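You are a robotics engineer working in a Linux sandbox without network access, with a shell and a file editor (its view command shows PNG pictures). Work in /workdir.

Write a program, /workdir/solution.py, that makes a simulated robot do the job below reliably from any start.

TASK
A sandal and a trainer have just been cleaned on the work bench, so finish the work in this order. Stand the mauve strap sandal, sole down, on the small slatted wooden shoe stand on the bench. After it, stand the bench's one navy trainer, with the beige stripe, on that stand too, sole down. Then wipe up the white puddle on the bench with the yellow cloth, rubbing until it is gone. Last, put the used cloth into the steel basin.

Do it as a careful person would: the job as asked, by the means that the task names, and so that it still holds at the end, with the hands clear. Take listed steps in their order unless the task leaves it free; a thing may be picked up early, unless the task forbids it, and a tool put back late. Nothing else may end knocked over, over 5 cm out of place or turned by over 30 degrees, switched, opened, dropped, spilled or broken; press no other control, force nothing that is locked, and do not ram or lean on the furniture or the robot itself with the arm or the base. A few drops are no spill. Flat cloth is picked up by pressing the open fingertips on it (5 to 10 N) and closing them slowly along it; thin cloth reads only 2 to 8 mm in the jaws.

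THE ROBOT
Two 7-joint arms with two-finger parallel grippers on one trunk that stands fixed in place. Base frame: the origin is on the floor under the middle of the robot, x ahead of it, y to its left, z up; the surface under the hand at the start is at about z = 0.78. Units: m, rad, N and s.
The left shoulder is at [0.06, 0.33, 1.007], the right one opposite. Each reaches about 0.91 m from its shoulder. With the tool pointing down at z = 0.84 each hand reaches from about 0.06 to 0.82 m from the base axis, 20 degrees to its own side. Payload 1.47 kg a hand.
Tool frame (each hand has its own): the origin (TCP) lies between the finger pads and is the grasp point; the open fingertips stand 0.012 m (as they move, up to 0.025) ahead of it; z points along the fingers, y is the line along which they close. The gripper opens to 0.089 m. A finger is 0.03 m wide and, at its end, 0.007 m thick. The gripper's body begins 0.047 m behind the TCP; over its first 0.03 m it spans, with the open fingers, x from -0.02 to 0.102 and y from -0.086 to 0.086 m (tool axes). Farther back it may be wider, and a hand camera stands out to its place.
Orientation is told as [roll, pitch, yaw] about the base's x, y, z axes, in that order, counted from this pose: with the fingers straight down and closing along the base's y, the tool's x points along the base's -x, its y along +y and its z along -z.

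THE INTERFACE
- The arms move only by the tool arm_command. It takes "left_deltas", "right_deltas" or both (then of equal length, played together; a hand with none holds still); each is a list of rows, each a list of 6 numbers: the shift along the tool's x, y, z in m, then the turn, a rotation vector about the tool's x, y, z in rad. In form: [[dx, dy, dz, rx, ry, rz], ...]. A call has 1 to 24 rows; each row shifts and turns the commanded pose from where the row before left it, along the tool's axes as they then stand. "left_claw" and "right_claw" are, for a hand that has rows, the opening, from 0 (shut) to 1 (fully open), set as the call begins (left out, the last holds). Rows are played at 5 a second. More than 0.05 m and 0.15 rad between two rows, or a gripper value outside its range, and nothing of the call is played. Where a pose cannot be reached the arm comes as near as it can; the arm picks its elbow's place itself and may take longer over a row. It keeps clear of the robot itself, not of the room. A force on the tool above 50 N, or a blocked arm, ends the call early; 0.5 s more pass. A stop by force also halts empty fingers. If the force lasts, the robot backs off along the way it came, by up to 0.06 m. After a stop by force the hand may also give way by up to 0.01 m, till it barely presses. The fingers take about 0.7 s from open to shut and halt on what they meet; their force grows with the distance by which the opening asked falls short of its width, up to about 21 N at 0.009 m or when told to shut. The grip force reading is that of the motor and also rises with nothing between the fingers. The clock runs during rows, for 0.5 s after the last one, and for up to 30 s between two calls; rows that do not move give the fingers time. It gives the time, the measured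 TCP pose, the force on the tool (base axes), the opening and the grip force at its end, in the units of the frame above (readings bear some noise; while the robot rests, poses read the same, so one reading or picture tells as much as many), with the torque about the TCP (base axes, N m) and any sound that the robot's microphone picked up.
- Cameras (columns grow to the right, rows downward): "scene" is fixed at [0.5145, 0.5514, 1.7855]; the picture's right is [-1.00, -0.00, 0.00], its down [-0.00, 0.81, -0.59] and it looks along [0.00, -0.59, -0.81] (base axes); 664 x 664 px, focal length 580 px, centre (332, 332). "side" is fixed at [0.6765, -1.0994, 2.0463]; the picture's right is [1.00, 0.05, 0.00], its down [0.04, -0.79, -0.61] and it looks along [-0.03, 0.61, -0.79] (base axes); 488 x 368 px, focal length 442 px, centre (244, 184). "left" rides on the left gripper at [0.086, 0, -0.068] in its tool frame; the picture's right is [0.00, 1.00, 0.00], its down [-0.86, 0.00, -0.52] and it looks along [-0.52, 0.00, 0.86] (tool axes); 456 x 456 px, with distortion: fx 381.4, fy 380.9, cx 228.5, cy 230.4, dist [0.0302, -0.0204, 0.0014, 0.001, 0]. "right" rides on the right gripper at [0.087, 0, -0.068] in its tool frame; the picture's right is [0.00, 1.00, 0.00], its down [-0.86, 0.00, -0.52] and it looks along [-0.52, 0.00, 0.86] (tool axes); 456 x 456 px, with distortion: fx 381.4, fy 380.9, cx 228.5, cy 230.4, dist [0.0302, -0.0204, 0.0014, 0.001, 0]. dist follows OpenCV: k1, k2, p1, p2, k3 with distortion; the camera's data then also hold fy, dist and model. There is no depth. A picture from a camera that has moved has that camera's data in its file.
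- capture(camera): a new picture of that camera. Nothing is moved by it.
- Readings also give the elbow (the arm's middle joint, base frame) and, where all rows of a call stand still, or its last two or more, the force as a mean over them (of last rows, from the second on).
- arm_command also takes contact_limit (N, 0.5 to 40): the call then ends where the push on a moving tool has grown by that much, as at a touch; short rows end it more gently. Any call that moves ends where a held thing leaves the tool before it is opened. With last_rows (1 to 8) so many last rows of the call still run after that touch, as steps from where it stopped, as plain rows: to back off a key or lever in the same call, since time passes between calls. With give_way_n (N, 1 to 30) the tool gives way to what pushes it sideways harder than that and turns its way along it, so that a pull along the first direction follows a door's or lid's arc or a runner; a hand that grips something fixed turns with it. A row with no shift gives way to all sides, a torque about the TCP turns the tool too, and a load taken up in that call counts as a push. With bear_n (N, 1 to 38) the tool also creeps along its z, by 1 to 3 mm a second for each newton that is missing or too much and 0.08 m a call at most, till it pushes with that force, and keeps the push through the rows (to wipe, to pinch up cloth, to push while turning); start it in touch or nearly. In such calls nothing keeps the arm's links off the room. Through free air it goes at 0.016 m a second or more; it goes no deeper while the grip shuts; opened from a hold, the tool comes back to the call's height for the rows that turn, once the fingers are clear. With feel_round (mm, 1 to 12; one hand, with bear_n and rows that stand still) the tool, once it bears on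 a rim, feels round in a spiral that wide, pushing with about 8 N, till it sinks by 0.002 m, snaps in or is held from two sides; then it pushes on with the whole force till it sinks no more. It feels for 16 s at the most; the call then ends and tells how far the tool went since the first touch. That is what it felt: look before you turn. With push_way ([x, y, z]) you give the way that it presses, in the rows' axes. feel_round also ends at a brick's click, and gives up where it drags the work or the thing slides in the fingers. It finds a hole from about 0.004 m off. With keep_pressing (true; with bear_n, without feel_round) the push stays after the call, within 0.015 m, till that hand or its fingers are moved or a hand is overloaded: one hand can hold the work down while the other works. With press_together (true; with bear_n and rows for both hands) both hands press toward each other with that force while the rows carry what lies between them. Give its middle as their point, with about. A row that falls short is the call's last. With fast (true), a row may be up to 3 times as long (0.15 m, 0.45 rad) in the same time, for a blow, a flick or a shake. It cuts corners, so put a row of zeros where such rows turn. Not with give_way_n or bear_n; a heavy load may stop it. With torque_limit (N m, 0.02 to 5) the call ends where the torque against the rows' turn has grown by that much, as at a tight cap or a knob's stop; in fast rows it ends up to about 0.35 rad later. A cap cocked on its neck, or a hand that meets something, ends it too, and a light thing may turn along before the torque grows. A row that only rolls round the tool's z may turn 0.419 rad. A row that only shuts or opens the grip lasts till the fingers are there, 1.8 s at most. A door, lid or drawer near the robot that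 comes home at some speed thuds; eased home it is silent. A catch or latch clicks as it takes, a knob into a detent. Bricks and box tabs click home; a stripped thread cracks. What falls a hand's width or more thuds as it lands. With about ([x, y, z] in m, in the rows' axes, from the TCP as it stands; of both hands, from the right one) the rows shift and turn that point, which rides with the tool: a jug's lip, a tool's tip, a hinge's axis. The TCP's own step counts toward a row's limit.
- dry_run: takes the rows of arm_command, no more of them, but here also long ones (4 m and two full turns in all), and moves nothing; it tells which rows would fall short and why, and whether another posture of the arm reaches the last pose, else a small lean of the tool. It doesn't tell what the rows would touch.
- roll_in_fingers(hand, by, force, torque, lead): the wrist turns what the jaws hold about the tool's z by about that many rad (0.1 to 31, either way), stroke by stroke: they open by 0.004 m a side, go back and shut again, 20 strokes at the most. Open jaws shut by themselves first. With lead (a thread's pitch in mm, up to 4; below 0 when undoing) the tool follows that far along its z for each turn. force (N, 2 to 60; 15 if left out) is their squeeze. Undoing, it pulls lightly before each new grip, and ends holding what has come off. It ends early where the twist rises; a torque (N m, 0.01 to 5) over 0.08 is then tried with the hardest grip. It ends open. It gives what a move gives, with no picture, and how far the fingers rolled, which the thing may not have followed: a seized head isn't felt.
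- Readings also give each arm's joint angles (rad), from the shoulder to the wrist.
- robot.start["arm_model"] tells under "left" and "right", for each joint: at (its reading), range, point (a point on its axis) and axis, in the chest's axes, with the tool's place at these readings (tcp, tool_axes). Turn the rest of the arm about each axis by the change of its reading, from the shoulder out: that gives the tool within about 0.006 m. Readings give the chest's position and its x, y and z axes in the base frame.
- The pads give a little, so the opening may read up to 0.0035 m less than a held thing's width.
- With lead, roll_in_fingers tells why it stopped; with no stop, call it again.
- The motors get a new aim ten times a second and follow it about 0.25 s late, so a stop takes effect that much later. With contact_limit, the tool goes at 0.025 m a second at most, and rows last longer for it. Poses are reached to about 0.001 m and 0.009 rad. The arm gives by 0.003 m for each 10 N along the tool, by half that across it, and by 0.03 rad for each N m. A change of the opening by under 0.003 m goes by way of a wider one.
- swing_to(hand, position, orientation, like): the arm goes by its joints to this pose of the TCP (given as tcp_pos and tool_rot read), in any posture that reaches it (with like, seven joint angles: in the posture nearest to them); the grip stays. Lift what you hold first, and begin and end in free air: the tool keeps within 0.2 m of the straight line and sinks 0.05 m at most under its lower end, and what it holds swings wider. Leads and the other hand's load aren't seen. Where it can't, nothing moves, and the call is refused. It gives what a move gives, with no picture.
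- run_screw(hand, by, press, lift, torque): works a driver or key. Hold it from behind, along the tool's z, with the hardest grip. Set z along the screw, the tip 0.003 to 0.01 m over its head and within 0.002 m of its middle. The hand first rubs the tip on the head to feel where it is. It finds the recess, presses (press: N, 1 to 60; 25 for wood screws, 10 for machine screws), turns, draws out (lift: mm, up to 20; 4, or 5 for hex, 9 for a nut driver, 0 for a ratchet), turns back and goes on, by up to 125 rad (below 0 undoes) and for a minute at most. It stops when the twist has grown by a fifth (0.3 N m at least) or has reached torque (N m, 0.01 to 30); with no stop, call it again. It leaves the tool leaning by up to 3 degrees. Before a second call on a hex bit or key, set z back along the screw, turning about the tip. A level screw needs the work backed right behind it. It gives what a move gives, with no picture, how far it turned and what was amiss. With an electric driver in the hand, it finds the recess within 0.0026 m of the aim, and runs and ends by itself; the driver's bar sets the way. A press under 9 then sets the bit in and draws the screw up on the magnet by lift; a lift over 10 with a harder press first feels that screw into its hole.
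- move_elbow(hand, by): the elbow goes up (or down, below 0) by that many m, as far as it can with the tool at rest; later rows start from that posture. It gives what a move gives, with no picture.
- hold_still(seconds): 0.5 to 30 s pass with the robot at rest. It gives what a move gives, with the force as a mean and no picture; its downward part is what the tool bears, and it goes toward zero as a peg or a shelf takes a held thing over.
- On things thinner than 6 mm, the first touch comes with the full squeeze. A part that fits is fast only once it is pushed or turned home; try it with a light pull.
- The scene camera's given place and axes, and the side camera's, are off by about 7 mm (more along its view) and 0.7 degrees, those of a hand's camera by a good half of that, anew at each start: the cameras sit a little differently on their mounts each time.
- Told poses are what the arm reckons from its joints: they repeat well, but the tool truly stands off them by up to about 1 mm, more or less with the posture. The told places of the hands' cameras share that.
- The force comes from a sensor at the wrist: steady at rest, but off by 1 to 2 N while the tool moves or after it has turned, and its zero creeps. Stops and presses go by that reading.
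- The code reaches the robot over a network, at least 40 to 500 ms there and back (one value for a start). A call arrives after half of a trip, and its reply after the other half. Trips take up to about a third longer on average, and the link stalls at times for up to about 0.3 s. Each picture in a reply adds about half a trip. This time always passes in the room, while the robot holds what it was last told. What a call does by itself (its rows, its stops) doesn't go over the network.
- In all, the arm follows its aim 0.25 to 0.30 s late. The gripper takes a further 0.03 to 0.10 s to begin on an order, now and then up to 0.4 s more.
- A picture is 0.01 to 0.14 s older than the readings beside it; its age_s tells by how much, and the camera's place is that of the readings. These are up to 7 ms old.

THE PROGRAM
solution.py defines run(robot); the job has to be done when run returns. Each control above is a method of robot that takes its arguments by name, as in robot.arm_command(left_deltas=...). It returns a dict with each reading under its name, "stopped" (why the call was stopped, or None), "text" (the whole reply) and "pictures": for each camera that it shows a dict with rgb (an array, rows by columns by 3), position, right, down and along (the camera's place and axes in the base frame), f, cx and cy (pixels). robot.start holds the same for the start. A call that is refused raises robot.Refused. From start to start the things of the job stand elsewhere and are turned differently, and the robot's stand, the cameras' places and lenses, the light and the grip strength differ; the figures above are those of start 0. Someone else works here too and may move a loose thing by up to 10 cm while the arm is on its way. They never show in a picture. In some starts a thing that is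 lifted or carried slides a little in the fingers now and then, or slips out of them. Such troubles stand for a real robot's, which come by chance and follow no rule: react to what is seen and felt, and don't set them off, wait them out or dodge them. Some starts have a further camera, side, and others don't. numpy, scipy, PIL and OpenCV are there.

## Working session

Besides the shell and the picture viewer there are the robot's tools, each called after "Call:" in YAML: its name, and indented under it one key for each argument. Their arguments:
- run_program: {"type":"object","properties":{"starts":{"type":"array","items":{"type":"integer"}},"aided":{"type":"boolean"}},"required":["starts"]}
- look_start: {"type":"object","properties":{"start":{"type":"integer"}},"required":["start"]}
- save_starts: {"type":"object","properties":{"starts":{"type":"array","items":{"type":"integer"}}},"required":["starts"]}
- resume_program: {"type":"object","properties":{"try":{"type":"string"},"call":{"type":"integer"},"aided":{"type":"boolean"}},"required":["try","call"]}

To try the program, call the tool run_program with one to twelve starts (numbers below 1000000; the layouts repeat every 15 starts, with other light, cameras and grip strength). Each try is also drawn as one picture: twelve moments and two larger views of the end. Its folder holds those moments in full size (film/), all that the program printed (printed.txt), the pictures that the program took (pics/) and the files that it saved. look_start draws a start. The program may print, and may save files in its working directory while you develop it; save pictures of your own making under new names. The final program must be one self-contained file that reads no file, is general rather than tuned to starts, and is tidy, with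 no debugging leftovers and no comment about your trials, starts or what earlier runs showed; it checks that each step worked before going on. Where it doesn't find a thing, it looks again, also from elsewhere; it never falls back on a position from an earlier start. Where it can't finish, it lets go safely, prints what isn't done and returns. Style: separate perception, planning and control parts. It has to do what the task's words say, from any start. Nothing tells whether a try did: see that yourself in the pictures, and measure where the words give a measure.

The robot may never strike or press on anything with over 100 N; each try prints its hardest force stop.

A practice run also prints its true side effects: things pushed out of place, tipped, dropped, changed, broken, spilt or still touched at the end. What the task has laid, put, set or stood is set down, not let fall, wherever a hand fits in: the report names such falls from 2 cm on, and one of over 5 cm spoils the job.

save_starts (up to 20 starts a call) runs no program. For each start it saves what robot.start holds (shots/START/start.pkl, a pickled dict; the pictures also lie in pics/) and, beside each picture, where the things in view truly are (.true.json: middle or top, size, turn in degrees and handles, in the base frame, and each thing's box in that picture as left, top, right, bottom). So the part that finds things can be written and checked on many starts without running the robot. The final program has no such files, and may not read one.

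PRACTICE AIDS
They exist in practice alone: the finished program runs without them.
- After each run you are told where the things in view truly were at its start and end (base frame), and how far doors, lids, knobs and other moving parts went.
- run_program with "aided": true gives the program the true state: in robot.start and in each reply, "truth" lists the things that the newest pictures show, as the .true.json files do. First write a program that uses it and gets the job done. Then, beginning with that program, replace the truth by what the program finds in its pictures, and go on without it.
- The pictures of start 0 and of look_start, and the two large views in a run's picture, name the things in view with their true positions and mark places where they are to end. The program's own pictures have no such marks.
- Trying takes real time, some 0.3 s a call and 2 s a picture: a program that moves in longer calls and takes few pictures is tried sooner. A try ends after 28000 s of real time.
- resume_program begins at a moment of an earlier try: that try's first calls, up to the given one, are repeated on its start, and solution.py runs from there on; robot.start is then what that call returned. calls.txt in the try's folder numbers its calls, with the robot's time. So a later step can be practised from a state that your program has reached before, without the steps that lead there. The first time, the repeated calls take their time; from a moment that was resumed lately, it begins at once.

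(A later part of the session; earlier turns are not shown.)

View /workdir/view/scenes0.png

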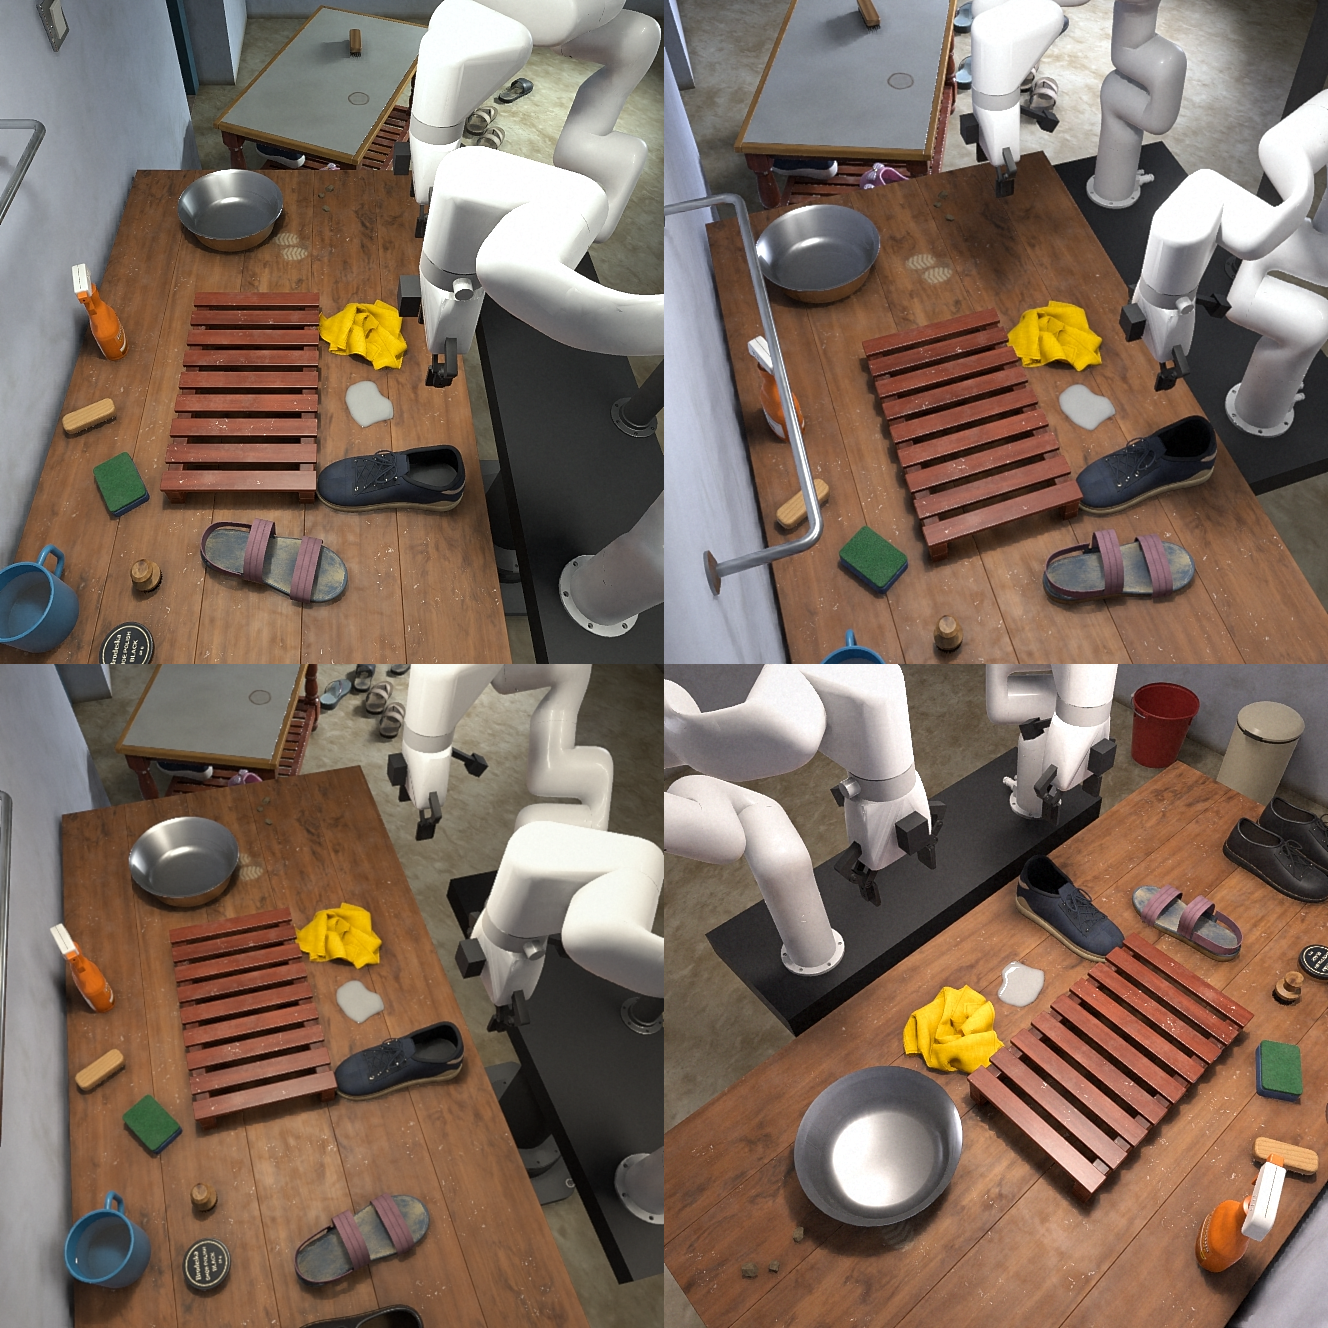

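View /workdir/view/scenes4.png

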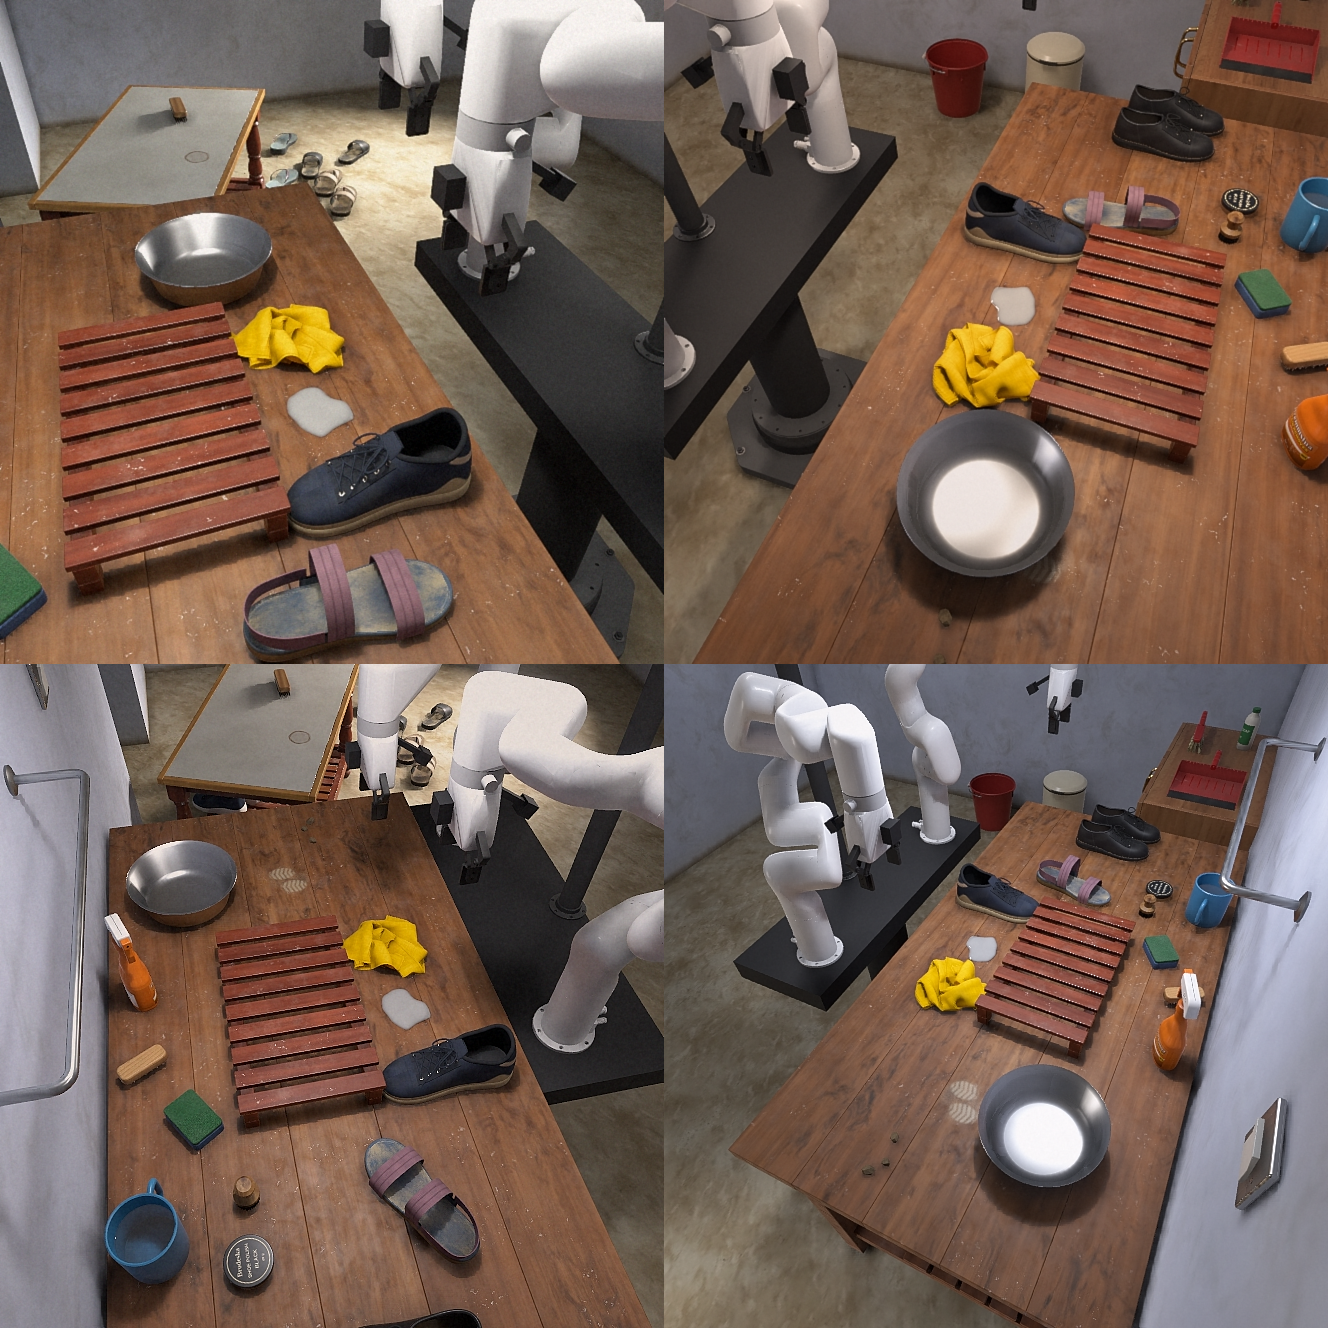

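View /workdir/view/scenes8.png

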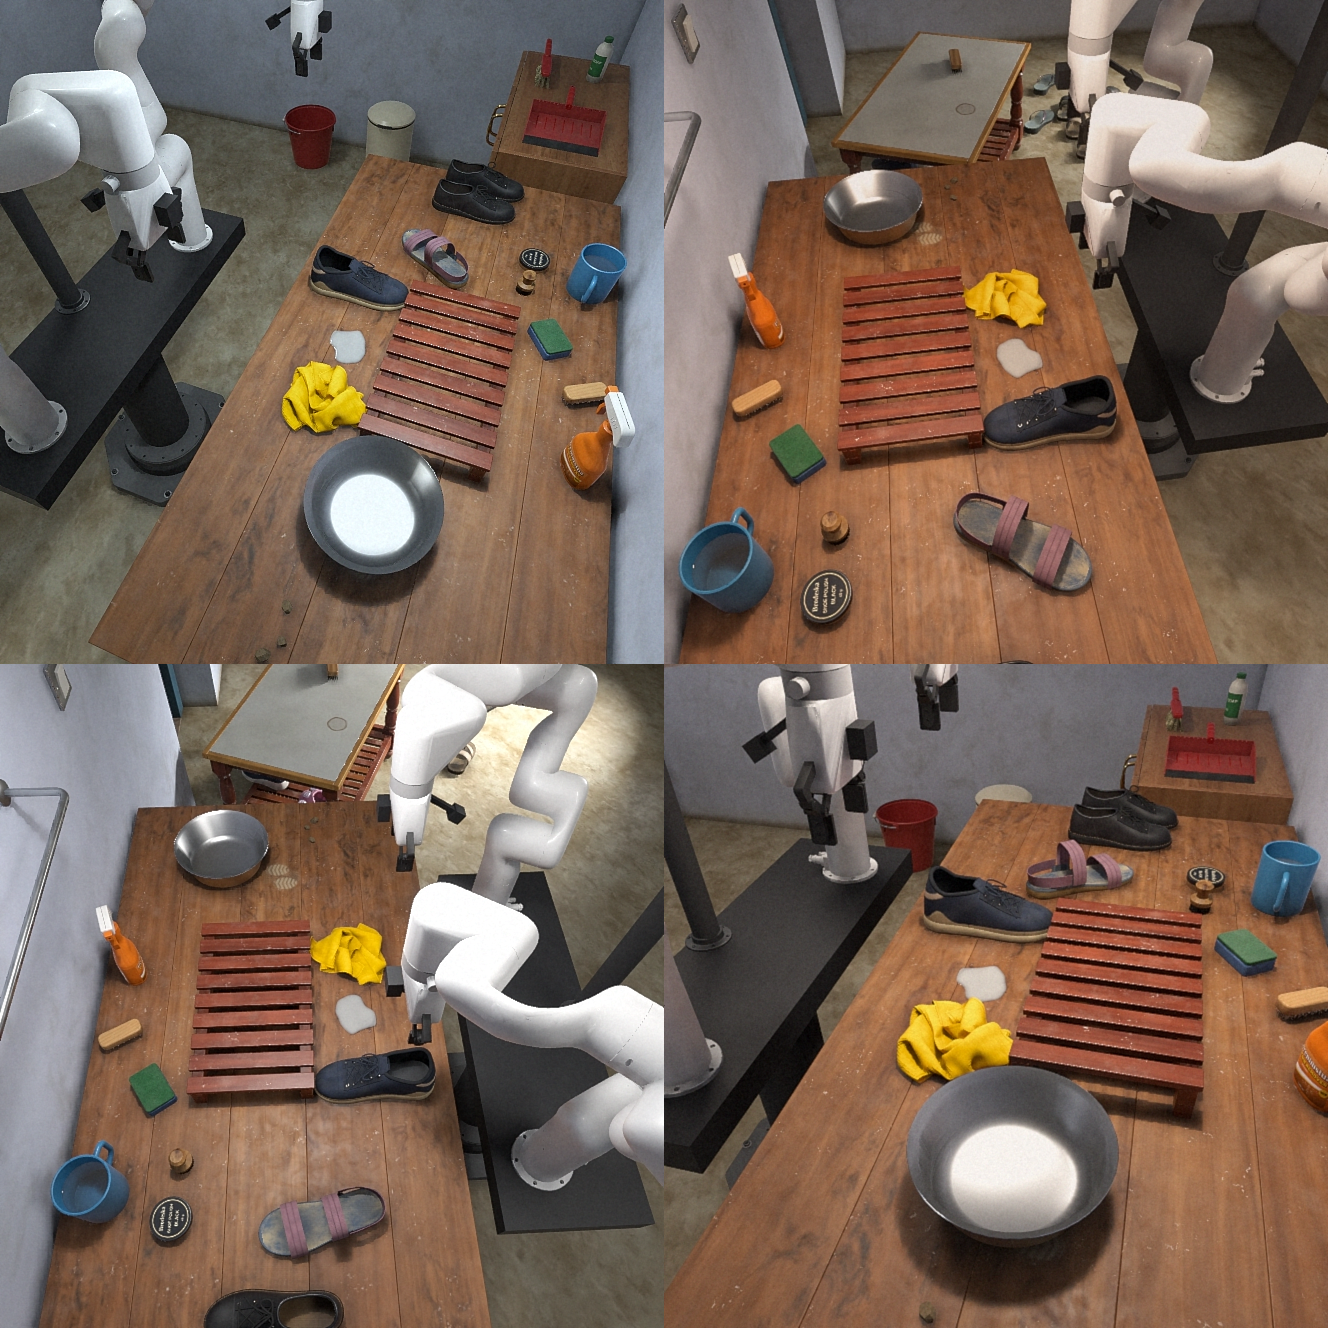

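View /workdir/view/scenes12.png

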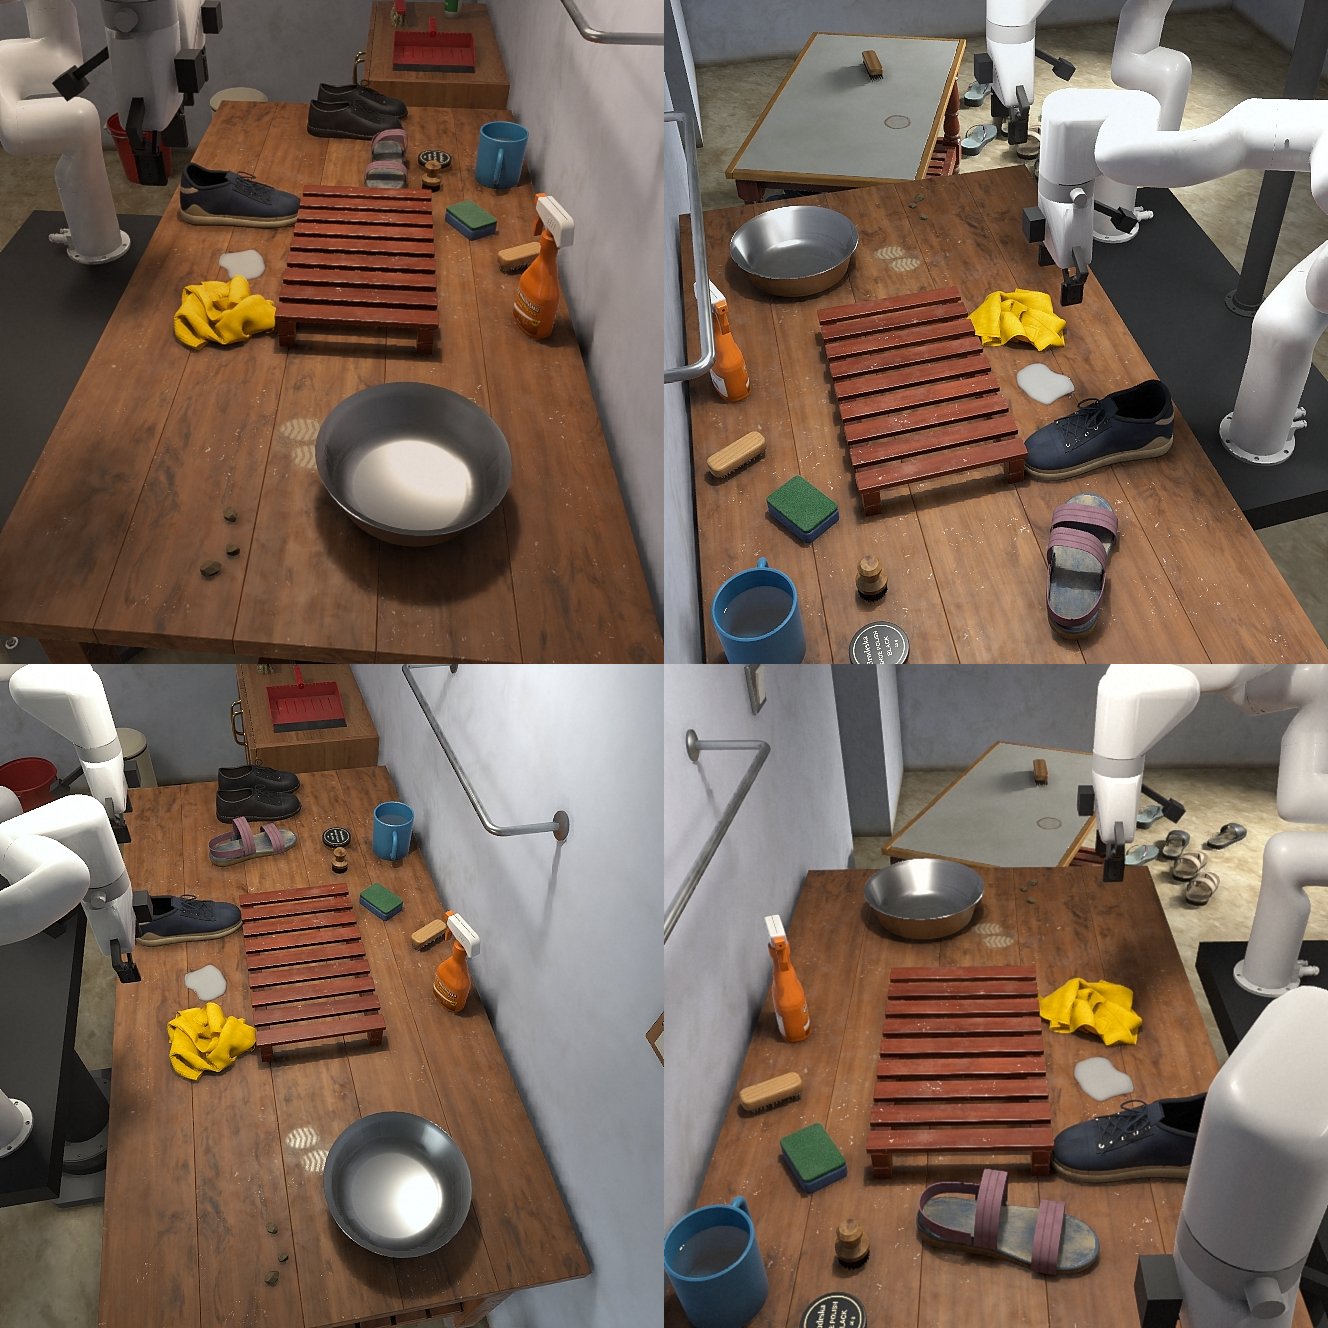

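```bash
mkdir -p /workdir/dev && cd /workdir && cat > dev/lib.py <<'EOF'
import numpy as np, pickle, time
from scipy.spatial.transform import Rotation as Rot
R0 = np.diag([-1., 1., -1.])
def rpy2R(rpy): return Rot.from_euler('xyz', rpy).as_matrix() @ R0
def R2rpy(R): return Rot.from_matrix(R @ R0).as_euler('xyz')
def tool(yaw=0., pitch=0., roll=0.): return rpy2R([roll, pitch, yaw])
class B:
    def __init__(s, robot):
        s.r = robot; s.last = robot.start; s.pics = []
    def pose(s, h): return np.array(s.last[h+'_tcp_pos']), rpy2R(s.last[h+'_tool_rot'])
    def rows(s, p0, Ra, p1, Rb, step=0.045, turn=0.14):
        rv = Rot.from_matrix(Ra.T @ Rb).as_rotvec()
        n = int(max(1, np.ceil(np.linalg.norm(p1-p0)/step), np.ceil(np.linalg.norm(rv)/turn)))
        out = []; R = Ra
        for i in range(n):
            out.append(list(R.T @ (p1-p0)/n) + list(rv/n)); R = R @ Rot.from_rotvec(rv/n).as_matrix()
        return [[float(x) for x in r] for r in out]
    def cmd(s, h, rows, claw=None, **kw):
        for i in range(0, len(rows), 24):
            a = {h+'_deltas': rows[i:i+24]}
            if claw is not None: a[h+'_claw'] = claw
            s.last = s.r.arm_command(**a, **kw)
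            if s.last['stopped']: print('STOPPED', s.last['stopped']); break
        return s.last
    def go(s, h, p, R=None, claw=None, step=0.045, turn=0.14, **kw):
        p0, Ra = s.pose(h)
        return s.cmd(h, s.rows(p0, Ra, np.array(p, float), Ra if R is None else R, step, turn), claw, **kw)
    def grip(s, h, claw, n=1): return s.cmd(h, [[0]*6]*n, claw)
    def snap(s, cam, tag=''):
        o = s.r.capture(camera=cam); p = dict(o['pictures'][cam]); p['tag'] = tag; p['cam'] = cam; p['truth'] = o.get('truth')
        p['state'] = {k: v for k, v in s.last.items() if k not in ('pictures', 'arm_model', 'truth')}
        s.pics.append(p); return p
    def show(s, h, tag=''):
        l = s.last
        print(tag, 't', l['time'], 'p', l[h+'_tcp_pos'], 'rot', l[h+'_tool_rot'], 'F', l[h+'_contact_force'], 'T', l[h+'_wrist_torque'], 'w', l[h+'_gripper_width'], 'gf', l[h+'_gripper_force'], 'stop', l['stopped'])
    def save(s): pickle.dump(s.pics, open('pics.pkl', 'wb'))
def things(o):
    t = o['truth']
    if isinstance(t, dict): t = t.get('things', t)
    return {x['name']: x for x in t}
def look_pose(target, dist, yaw, elev):
    """tool pose whose camera looks at target from dist, heading yaw, elev below horizon"""
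    R = tool(yaw, pitch=(elev - np.radians(58.8)))
    along = R @ np.array([-0.518, 0, 0.855])
    c = np.array(target) - dist*along
    return c - R @ np.array([0.086, 0, -0.068]), R
EOF
cat > dev/e1.py <<'EOF'
def run(robot):
    b = B(robot)
    print(type(robot.start['truth']), str(robot.start['truth'])[:300])
    T = things(robot.start)
    o = b.go('left', [0.40, 0.2, 1.12]); print(o['text']); print(o.keys(), list(o['pictures'].keys()))
    o = robot.capture(camera='left'); print(o['text']); print(o.keys())
    o = robot.dry_run(left_deltas=[[-0.3,0,0.2,0,0,0],[-0.3,0,0,0,0,0]]); print(o)
    c = np.array(T['mauve sandal']['centre'])
    for yaw, el, d in [(0,90,0.3),(0,55,0.3),(-0.8,50,0.3),(-1.57,45,0.3),(-1.57,90,0.3),(-0.7,70,0.3),(0.7,50,0.3),(1.4,50,0.3),(1.4,90,0.3)]:
        p, R = look_pose(c+[0,0,0.01], d, yaw, np.radians(el))
        b.go('left', p, R); b.show('left', str(np.round(p,3))); b.snap('left', 'sandal')
    c = np.array(T['navy trainer']['centre'])
    for yaw, el, d in [(1.57,90,0.32),(1.57,50,0.32),(0.8,60,0.32),(0,65,0.32),(0,90,0.32),(-0.8,55,0.32),(-1.57,45,0.32),(-1.57,90,0.32)]:
        p, R = look_pose(c, d, yaw, np.radians(el))
        b.go('left', p, R); b.show('left', str(np.round(p,3))); b.snap('left', 'trainer')
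    b.snap('scene')
    b.save()
EOF
cat dev/lib.py dev/e1.py > solution.py
```

```text
(no output)
```

Call:
run_program:
  starts: [0]
  aided: true

```text
start 0: the program ran to its end; ended at 35 s after 38 calls; force stops 0; side effects: none; picture: runs/002_start0/film.png
truly, at the start (base frame, m): mauve sandal middle [0.595, 0.291, 0.798], turned 78.0 degrees; slatted shoe stand top [0.657, -0.025, 0.846], turned -90.0 degrees; navy trainer middle [0.4, 0.16, 0.836], turned -90.0 degrees; yellow cloth middle [0.425, -0.175, 0.796], its own corners [[0.345, -0.16, 0.781], [0.419, -0.229, 0.78], [0.522, -0.212, 0.815], [0.399, -0.127, 0.802]], 21% lying open; steel basin middle [0.74, -0.509, 0.819], turned -119.0 degrees; sandal toe strap middle [0.541, 0.302, 0.814], its own corners [[0.547, 0.252, 0.786], [0.567, 0.346, 0.786], [0.535, 0.352, 0.786], [0.516, 0.259, 0.786]], 70% lying open; sandal instep strap middle [0.615, 0.279, 0.843], its own corners [[0.623, 0.244, 0.804], [0.638, 0.319, 0.804], [0.609, 0.326, 0.804], [0.593, 0.251, 0.804]], 51% lying open
truly, at the end (base frame, m): mauve sandal middle [0.595, 0.291, 0.798], turned 78.0 degrees; slatted shoe stand top [0.657, -0.025, 0.846], turned -90.0 degrees; navy trainer middle [0.4, 0.16, 0.836], turned -90.0 degrees; yellow cloth middle [0.425, -0.175, 0.796], its own corners [[0.345, -0.16, 0.781], [0.419, -0.229, 0.78], [0.522, -0.212, 0.815], [0.399, -0.127, 0.802]], 21% lying open; steel basin middle [0.74, -0.509, 0.819], turned -119.0 degrees; sandal toe strap middle [0.541, 0.302, 0.814], its own corners [[0.547, 0.252, 0.786], [0.567, 0.346, 0.786], [0.535, 0.352, 0.786], [0.516, 0.259, 0.786]], 70% lying open; sandal instep strap middle [0.615, 0.279, 0.843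], its own corners [[0.623, 0.244, 0.804], [0.638, 0.319, 0.804], [0.609, 0.326, 0.804], [0.593, 0.251, 0.804]], 51% lying open; slatted shoe stand middle [0.657, -0.025, 0.813], turned -90.0 degrees; sandal heel strap middle [0.676, 0.271, 0.818], its own corners [[0.626, 0.244, 0.807], [0.642, 0.319, 0.807], [0.642, 0.319, 0.829], [0.626, 0.244, 0.829]], 22% lying open
.291 1.005] t 3.7 p [0.6046, 0.2802, 1.0194] rot [0.0, 0.475, 0.0] F [0.1, -0.2, 0.3] T [0.03, 0.0, -0.03] w 0.0887 gf 0.1 stop None
[0.513 0.291 0.991] t 5.5 p [0.5126, 0.291, 0.9908] rot [-0.002, -0.063, 0.0] F [-0.3, 0.0, 0.1] T [0.03, -0.05, 0.0] w 0.0887 gf 0.1 stop None
[0.527 0.361 0.984] t 9.0 p [0.5257, 0.3581, 0.986] rot [0.003, -0.146, -0.759] F [-0.4, -0.1, 0.0] T [0.02, -0.03, 0.03] w 0.0887 gf 0.1 stop None
[0.595 0.403 0.975] t 9.9 p [0.5267, 0.3583, 0.9846] rot [-0.001, -0.152, -0.764] F [-0.1, -0.4, -0.1] T [0.05, 0.01, 0.04] w 0.0887 gf 0.0 stop None
[0.595 0.253 1.005] t 11.6 p [0.5271, 0.358, 0.9841] rot [0.0, -0.15, -0.763] F [-0.5, 0.0, 0.2] T [0.01, -0.03, 0.02] w 0.0887 gf 0.1 stop None
[0.571 0.311 1.006] t 13.1 p [0.5705, 0.3113, 1.0063] rot [-0.002, 0.197, -0.7] F [-0.2, -0.3, -0.2] T [0.04, 0.01, 0.0] w 0.0887 gf 0.1 stop None
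[0.52  0.228 0.984] t 15.9 p [0.5207, 0.2288, 0.9833] rot [0.002, -0.157, 0.701] F [0.0, 0.3, -0.1] T [-0.05, -0.01, -0.01] w 0.0887 gf 0.1 stop None
[0.578 0.195 0.984] t 17.6 p [0.578, 0.1948, 0.9841] rot [0.01, -0.152, 1.402] F [0.1, 0.4, 0.2] T [-0.08, -0.02, -0.01] w 0.0887 gf 0.0 stop None
[0.602 0.329 1.005] t 19.3 p [0.6026, 0.3277, 1.0047] rot [-0.014, 0.546, 1.386] F [0.7, 0.2, 0.5] T [0.02, 0.03, -0.1] w 0.0887 gf 0.1 stop None
[0.4   0.198 1.053] t 21.4 p [0.4002, 0.1985, 1.0545] rot [0.009, 0.546, 1.576] F [1.0, 0.9, 0.4] T [-0.05, 0.06, -0.11] w 0.0887 gf 0.0 stop None
[0.4   0.05  1.027] t 23.4 p [0.401, 0.0493, 1.0262] rot [-0.004, -0.159, 1.574] F [0.3, 0.6, 0.3] T [-0.08, 0.0, 0.0] w 0.0887 gf 0.1 stop None
[0.347 0.106 1.043] t 25.3 p [0.3469, 0.1068, 1.0438] rot [-0.005, 0.028, 0.798] F [0.0, 0.3, -0.2] T [-0.05, -0.02, -0.01] w 0.0887 gf 0.0 stop None
[0.343 0.16  1.049] t 27.2 p [0.3425, 0.1599, 1.0484] rot [0.005, 0.112, -0.004] F [-0.4, -0.1, 0.0] T [0.03, -0.05, 0.0] w 0.0887 gf 0.2 stop None
[0.438 0.16  1.053] t 28.7 p [0.4382, 0.1597, 1.0547] rot [-0.002, 0.541, 0.002] F [-0.1, -0.3, 0.3] T [0.04, -0.01, -0.04] w 0.0887 gf 0.0 stop None
[0.335 0.227 1.036] t 30.9 p [0.3353, 0.2275, 1.0354] rot [0.002, -0.07, -0.798] F [-0.3, -0.4, -0.1] T [0.06, 0.01, 0.01] w 0.0887 gf 0.0 stop None
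[0.4   0.287 1.017] t 32.8 p [0.3853, 0.2722, 1.0213] rot [-0.016, -0.199, -1.387] F [-0.3, -0.6, 0.2] T [0.1, 0.01, 0.04] w 0.0887 gf 0.1 stop None
[0.4   0.122 1.053] t 34.6 p [0.3997, 0.1225, 1.0535] rot [-0.002, 0.545, -1.569] F [-0.6, -0.3, -0.4] T [0.07, -0.01, -0.02] w 0.0887 gf 0.1 stop None
```

```bash
cd /workdir; ls runs/002_start0 runs/002_start0/pics | head -60; head -c 4500 runs/002_start0/printed.txt; head -20 runs/002_start0/calls.txt | cut -c1-200
cat > dev/mont.py <<'EOF'
import sys, pickle
from PIL import Image
def mont(ims, out, cols=3, size=None):
    ims=[Image.fromarray(i) if not isinstance(i,Image.Image) else i for i in ims]
    w,h = size or ims[0].size
    rows=(len(ims)+cols-1)//cols
    m=Image.new('RGB',(w*cols,h*rows))
    for k,i in enumerate(ims): m.paste(i.resize((w,h),Image.LANCZOS) if i.size!=(w,h) else i,((k%cols)*w,(k//cols)*h))
    m.save(out)
if __name__=='__main__':
    P=pickle.load(open(sys.argv[1],'rb'))
    idx=eval(sys.argv[2]); cols=int(sys.argv[3]) if len(sys.argv)>3 else 3
    sz=int(sys.argv[4]) if len(sys.argv)>4 else 456
    mont([P[i]['rgb'] for i in idx],'view/m.png',cols,(sz,sz))
EOF
python3 dev/mont.py runs/002_start0/pics.pkl "[0,1,2,5,6,7,8]" 3
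```

```text
runs/002_start0:
calls.txt
film
film.png
pics
pics.pkl
printed.txt
solution.py

runs/002_start0/pics:
000_left.json
000_left.png
000_right.json
000_right.png
000_scene.json
000_scene.png
000_side.json
000_side.png
002_left.json
002_left.png
005_left.json
005_left.png
008_left.json
008_left.png
010_left.json
010_left.png
012_left.json
012_left.png
015_left.json
015_left.png
017_left.json
017_left.png
019_left.json
019_left.png
022_left.json
022_left.png
024_left.json
024_left.png
026_left.json
026_left.png
029_left.json
029_left.png
031_left.json
031_left.png
033_left.json
033_left.png
036_left.json
036_left.png
038_left.json
038_left.png
040_left.json
040_left.png
043_left.json
043_left.png
044_scene.json
044_scene.png
<class 'list'> [{'name': 'mauve sandal', 'centre': [0.595, 0.291, 0.798], 'size': [0.09, 0.244, 0.036], 'yaw': 78.0, 'tilt': 0, 'foot_top_z': [0.78, 0.816]}, {'name': 'slatted shoe stand', 'top': [0.657, -0.025, 0.846], 'size': [0.42, 0.26], 'yaw': -90.0}, {'name': 'navy trainer', 'centre': [0.4, 0.16, 0.836], 'si
time: 1.2
left_tcp_pos: [0.4001, 0.2008, 1.1197]
left_tool_rot: [-0.002, 0.002, -0.002]
left_contact_force: [-0.2, -0.1, 0.3]
left_wrist_torque: [0.03, -0.02, 0.0]
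left_gripper_width: 0.0887
left_gripper_force: 0.1
left_joint angles: [0.761, -0.393, -0.307, 1.967, -0.113, 1.55, -2.663]
left_elbow: [0.0229, 0.387, 1.297]
right_tcp_pos: [0.355, -0.1654, 1.1369]
right_tool_rot: [0.0, 0.001, 0.0]
right_contact_force: [0.4, 0.0, 0.0]
right_wrist_torque: [0.0, 0.06, 0.0]
right_gripper_width: 0.0887
right_gripper_force: 0.0
right_joint angles: [1.077, -0.494, -0.398, 1.974, -0.185, 1.628, -2.431]
right_elbow: [0.0321, -0.425, 1.288]
left joints allow a turn about the tool's z of: [1.571, -6.283]
chest position: [0.0001, 0.0, 1.007]
chest axes: [[1.0, 0.0, 0.0], [0.0, 1.0, 0.0], [0.0, 0.0, 1.0]]
dict_keys(['stopped', 'text', 'time', 'left_tcp_pos', 'left_tool_rot', 'left_contact_force', 'left_wrist_torque', 'left_gripper_width', 'left_gripper_force', 'left_joint angles', 'left_elbow', 'right_tcp_pos', 'right_tool_rot', 'right_contact_force', 'right_wrist_torque', 'right_gripper_width', 'right_gripper_force', 'right_joint angles', 'right_elbow', "left joints allow a turn about the tool's z of", 'chest position', 'chest axes', 'truth', 'pictures']) []
taken
dict_keys(['stopped', 'text', 'taken', 'truth', 'pictures'])
{'stopped': None, 'text': 'left hand would fall short: row 2 (row 2: the arm is stretched; short by 0.247 m and 0.0 rad; no clear posture reaches the last pose from here)', 'left hand would fall short': 'row 2 (row 2: the arm is stretched; short by 0.247 m and 0.0 rad; no clear posture reaches the last pose from here)', 'truth': [{'name': 'mauve sandal', 'centre': [0.595, 0.291, 0.798], 'size': [0.09, 0.244, 0.036], 'yaw': 78.0, 'tilt': 0, 'foot_top_z': [0.78, 0.816]}, {'name': 'slatted shoe stand', 'top': [0.657, -0.025, 0.846], 'size': [0.42, 0.26], 'yaw': -90.0}, {'name': 'navy trainer', 'centre': [0.4, 0.16, 0.836], 'size':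 [0.091, 0.259, 0.113], 'yaw': -90.0, 'tilt': 0, 'foot_top_z': [0.78, 0.893]}, {'name': 'yellow cloth', 'centre': [0.425, -0.175, 0.796], 'corners': [[0.522, -0.214, 0.807], [0.508, -0.132, 0.785], [0.363, -0.089, 0.784], [0.365, -0.243, 0.79]], 'top_z': 0.831, 'own_corners': [[0.345, -0.16, 0.781], [0.419, -0.229, 0.78], [0.522, -0.212, 0.815], [0.399, -0.127, 0.802]], 'lies_open': 0.21}, {'name': 'steel basin', 'centre': [0.74, -0.509, 0.819], 'size': [0.248, 0.242, 0.078], 'yaw': -119.0, 'tilt': 0, 'foot_top_z': [0.78, 0.858]}, {'name': 'sandal toe strap', 'centre': [0.541, 0.302, 0.814], 'corners': [[0.567, 0.346, 0.802], [0.535, 0.352, 0.802], [0.516, 0.259, 0.802], [0.547, 0.252, 0.802]], 'top_z': 0.828, 'own_corners': [[0.547, 0.252, 0.786], [0.567, 0.346, 0.786], [0.535, 0.352, 0.786], [0.516, 0.259, 0.786]], 'lies_open': 0.7}, {'name': 'sandal instep strap', 'centre': [0.615, 0.279, 0.843], 'corners': [[0.638, 0.319, 0.812], [0.609, 0.326, 0.812], [0.592, 0.246, 0.842], [0.622, 0.24, 0.842]], 'top_z': 0.87, 'own_corners': [[0.623, 0.244, 0.804], [0.638, 0.319, 0.804], [0.609, 0.326, 0.804], [0.593, 0.251, 0.804]], 'lies_open': 0.51}, {'name': 'sandal heel strap', 'centre': [0.676, 0.271, 0.818], 'corners': [[0.705, 0.286, 0.829], [0.642, 0.319, 0.829], [0.626, 0.244, 0.829], [0.698, 0.242, 0.828]], 'top_z': 0.83, 'own_corners': [[0.626, 0.244, 0.807], [0.642, 0.319, 0.807], [0.642, 0.319, 0.829], [0.626, 0.244, 0.829]], 'lies_open': 0.22}, {'name': 'slatted shoe stand', 'centre': [0.657, -0.025, 0.813], 'size': [0.43, 0.26, 0.066], 'yaw': -90.0, 'tilt': 0, 'foot_top_z': [0.78, 0.846]}], 'pictures': {}}
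[0.633 0.291 1.005] t 3.7 p [0.6046, 0.2802, 1.0194] rot [0.0, 0.475, 0.0] F [0.1, -0.2, 0.3] T [0.03, 0.0, -0.03] w 0.0887 gf 0.1 stop None
[0.513 0.291 0.991] t 5.5 p [0.5126, 0.291, 0.9908] rot [-0.002, -0.063, 0.0] F [-0.3, 0.0, 0.1] T [0.03, -0.05, 0.0] w 0.0887 gf 0.1 stop None
[0.527 0.361 0.984] t 9.0 p [0.5257, 0.3581, 0.986] rot [0.003, -0.146, -0.759] F [-0.4, -0.1, 0.0] T [0.02, -0.03, 0.03] w 0.0887 gf 0.1 stop None
[0.595 0.403 0.975] t 9.9 p [0.5267, 0.3583, 0.9846] rot [-0.001, -0.152, -0.764] F [-0.1, -0.4, -0.1] T [0.05, 0.01, 0.04] w 0.0887 gf 0.0 stop Non1 1.2 s arm_command
2 1.3 s capture
3 1.4 s dry_run
4 3.7 s arm_command
5 3.8 s capture
6 5.5 s arm_command
7 5.5 s capture
8 9.0 s arm_command
9 9.1 s capture
10 9.9 s arm_command
11 10.0 s capture
12 11.6 s arm_command
13 11.7 s capture
14 13.1 s arm_command
15 13.1 s capture
16 15.9 s arm_command
17 16.0 s capture
18 17.6 s arm_command
19 17.7 s capture
20 19.3 s arm_command
```

View /workdir/view/m.png

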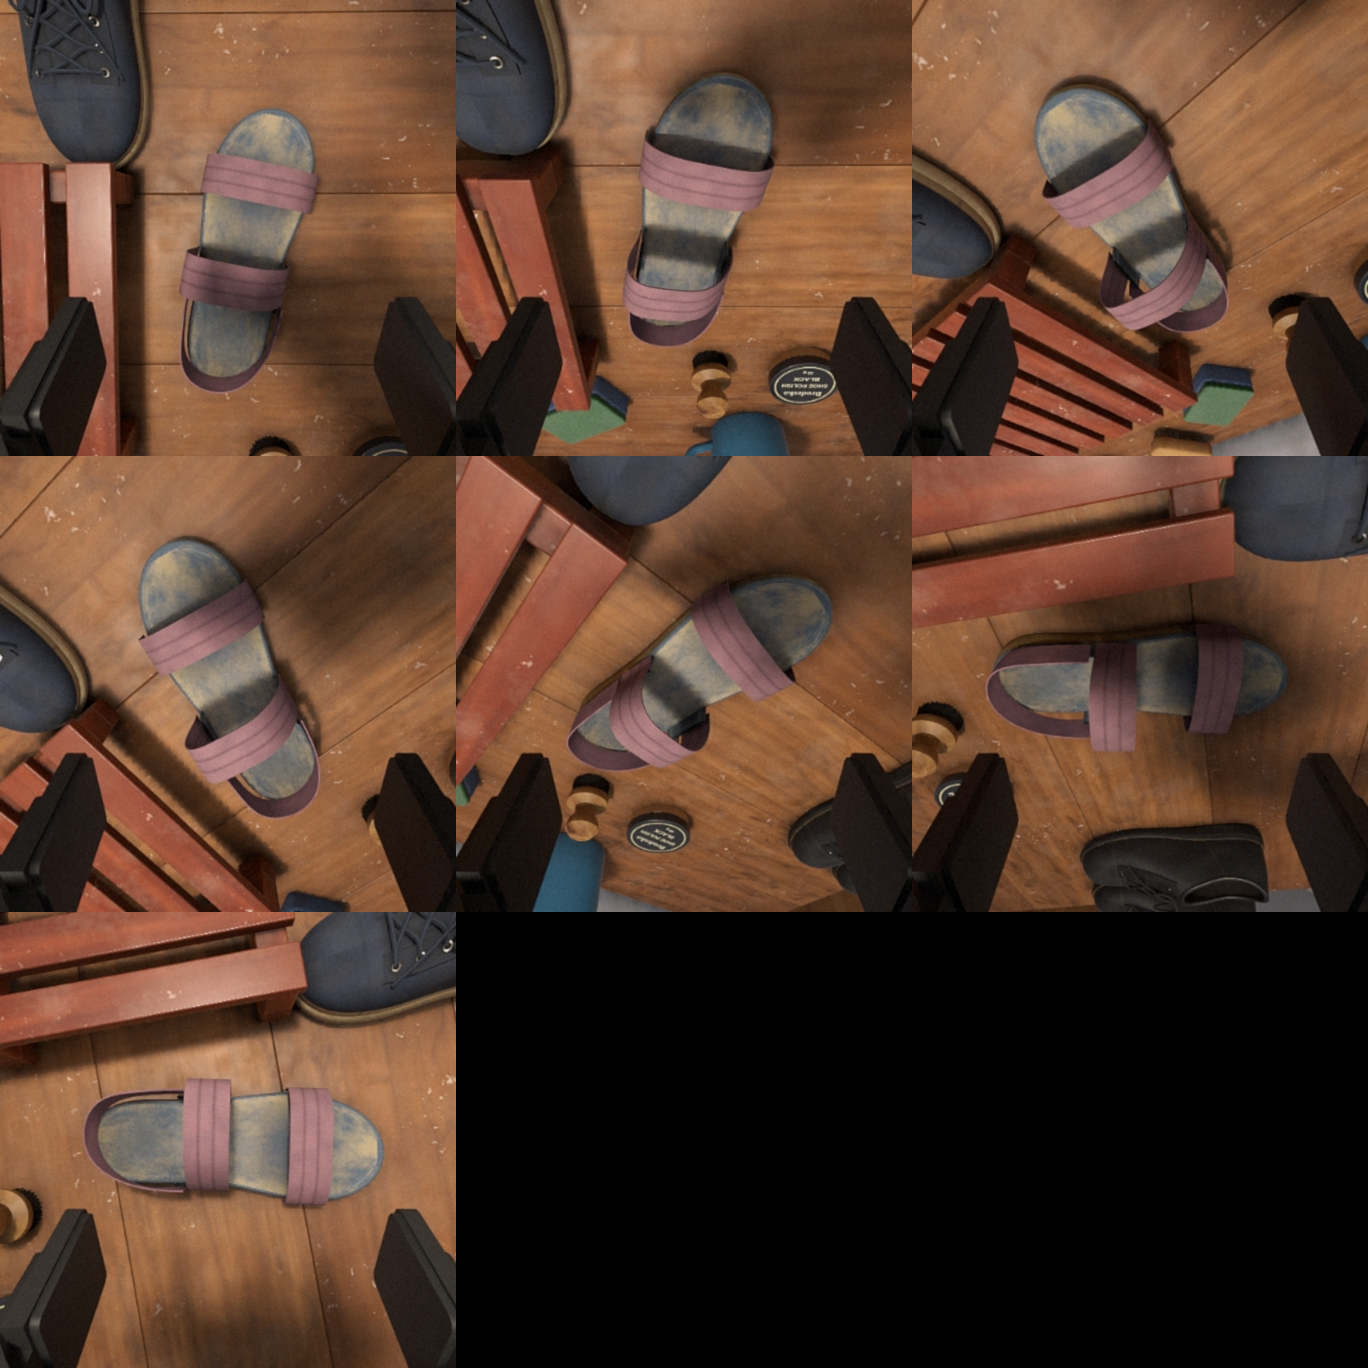

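```bash
cd /workdir; python3 dev/mont.py runs/002_start0/pics.pkl "[9,10,11,13,14,15]" 3; python3 -c "
import pickle
P=pickle.load(open('runs/002_start0/pics.pkl','rb'))
for i in [0,2,3,4,15]:
    s=P[i]['state']; print(i, s['left_joint angles'], {k:v for k,v in s.items() if 'tcp' not in k and 'right' not in k and k not in ('text',) and not k.startswith('left_') and 'chest' not in k})
"
```

```text
0 [0.079, 0.977, -0.03, 0.387, 0.065, 2.251, -3.058] {'stopped': None, 'time': 3.7, 'left hand out of reach, approached as far as the arm can': 'row 7 (row 7: joint 7 at its end (1 is at the shoulder); short by 0.034 m and 0.07 rad)', "left joints allow a turn about the tool's z of": [0.0, -6.283]}
2 [2.019, -1.749, -0.871, 1.99, -1.463, 2.135, -3.063] {'stopped': None, 'time': 9.0, 'left hand out of reach, approached as far as the arm can': 'row 6 (row 6: joint 7 at its end (1 is at the shoulder); short by 0.004 m and 0.035 rad)', "left joints allow a turn about the tool's z of": [0.0, -6.283]}
3 [2.164, -1.899, -0.717, 1.986, -1.599, 2.318, -3.063] {'stopped': None, 'time': 9.9, 'left hand out of reach, approached as far as the arm can': 'row 1 (row 1: joint 7 at its end (1 is at the shoulder); short by 0.013 m and 0.14 rad)', "left joints allow a turn about the tool's z of": [0.0, -6.109]}
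4 [2.164, -1.897, -0.721, 1.986, -1.6, 2.318, -3.063] {'stopped': None, 'time': 11.6, 'left hand out of reach, approached as far as the arm can': 'row 1 (row 1: joint 7 at its end (1 is at the shoulder); short by 0.016 m and 0.14 rad)', "left joints allow a turn about the tool's z of": [0.0, -6.109]}
15 [2.433, -2.019, -0.428, 2.22, -1.189, 2.527, -3.06] {'stopped': None, 'time': 32.8, 'left hand out of reach, approached as far as the arm can': 'row 5 (row 5: joint 2, 7 at its end (1 is at the shoulder); short by 0.006 m and 0.052 rad)', "left joints allow a turn about the tool's z of": [0.0, -6.283]}
```

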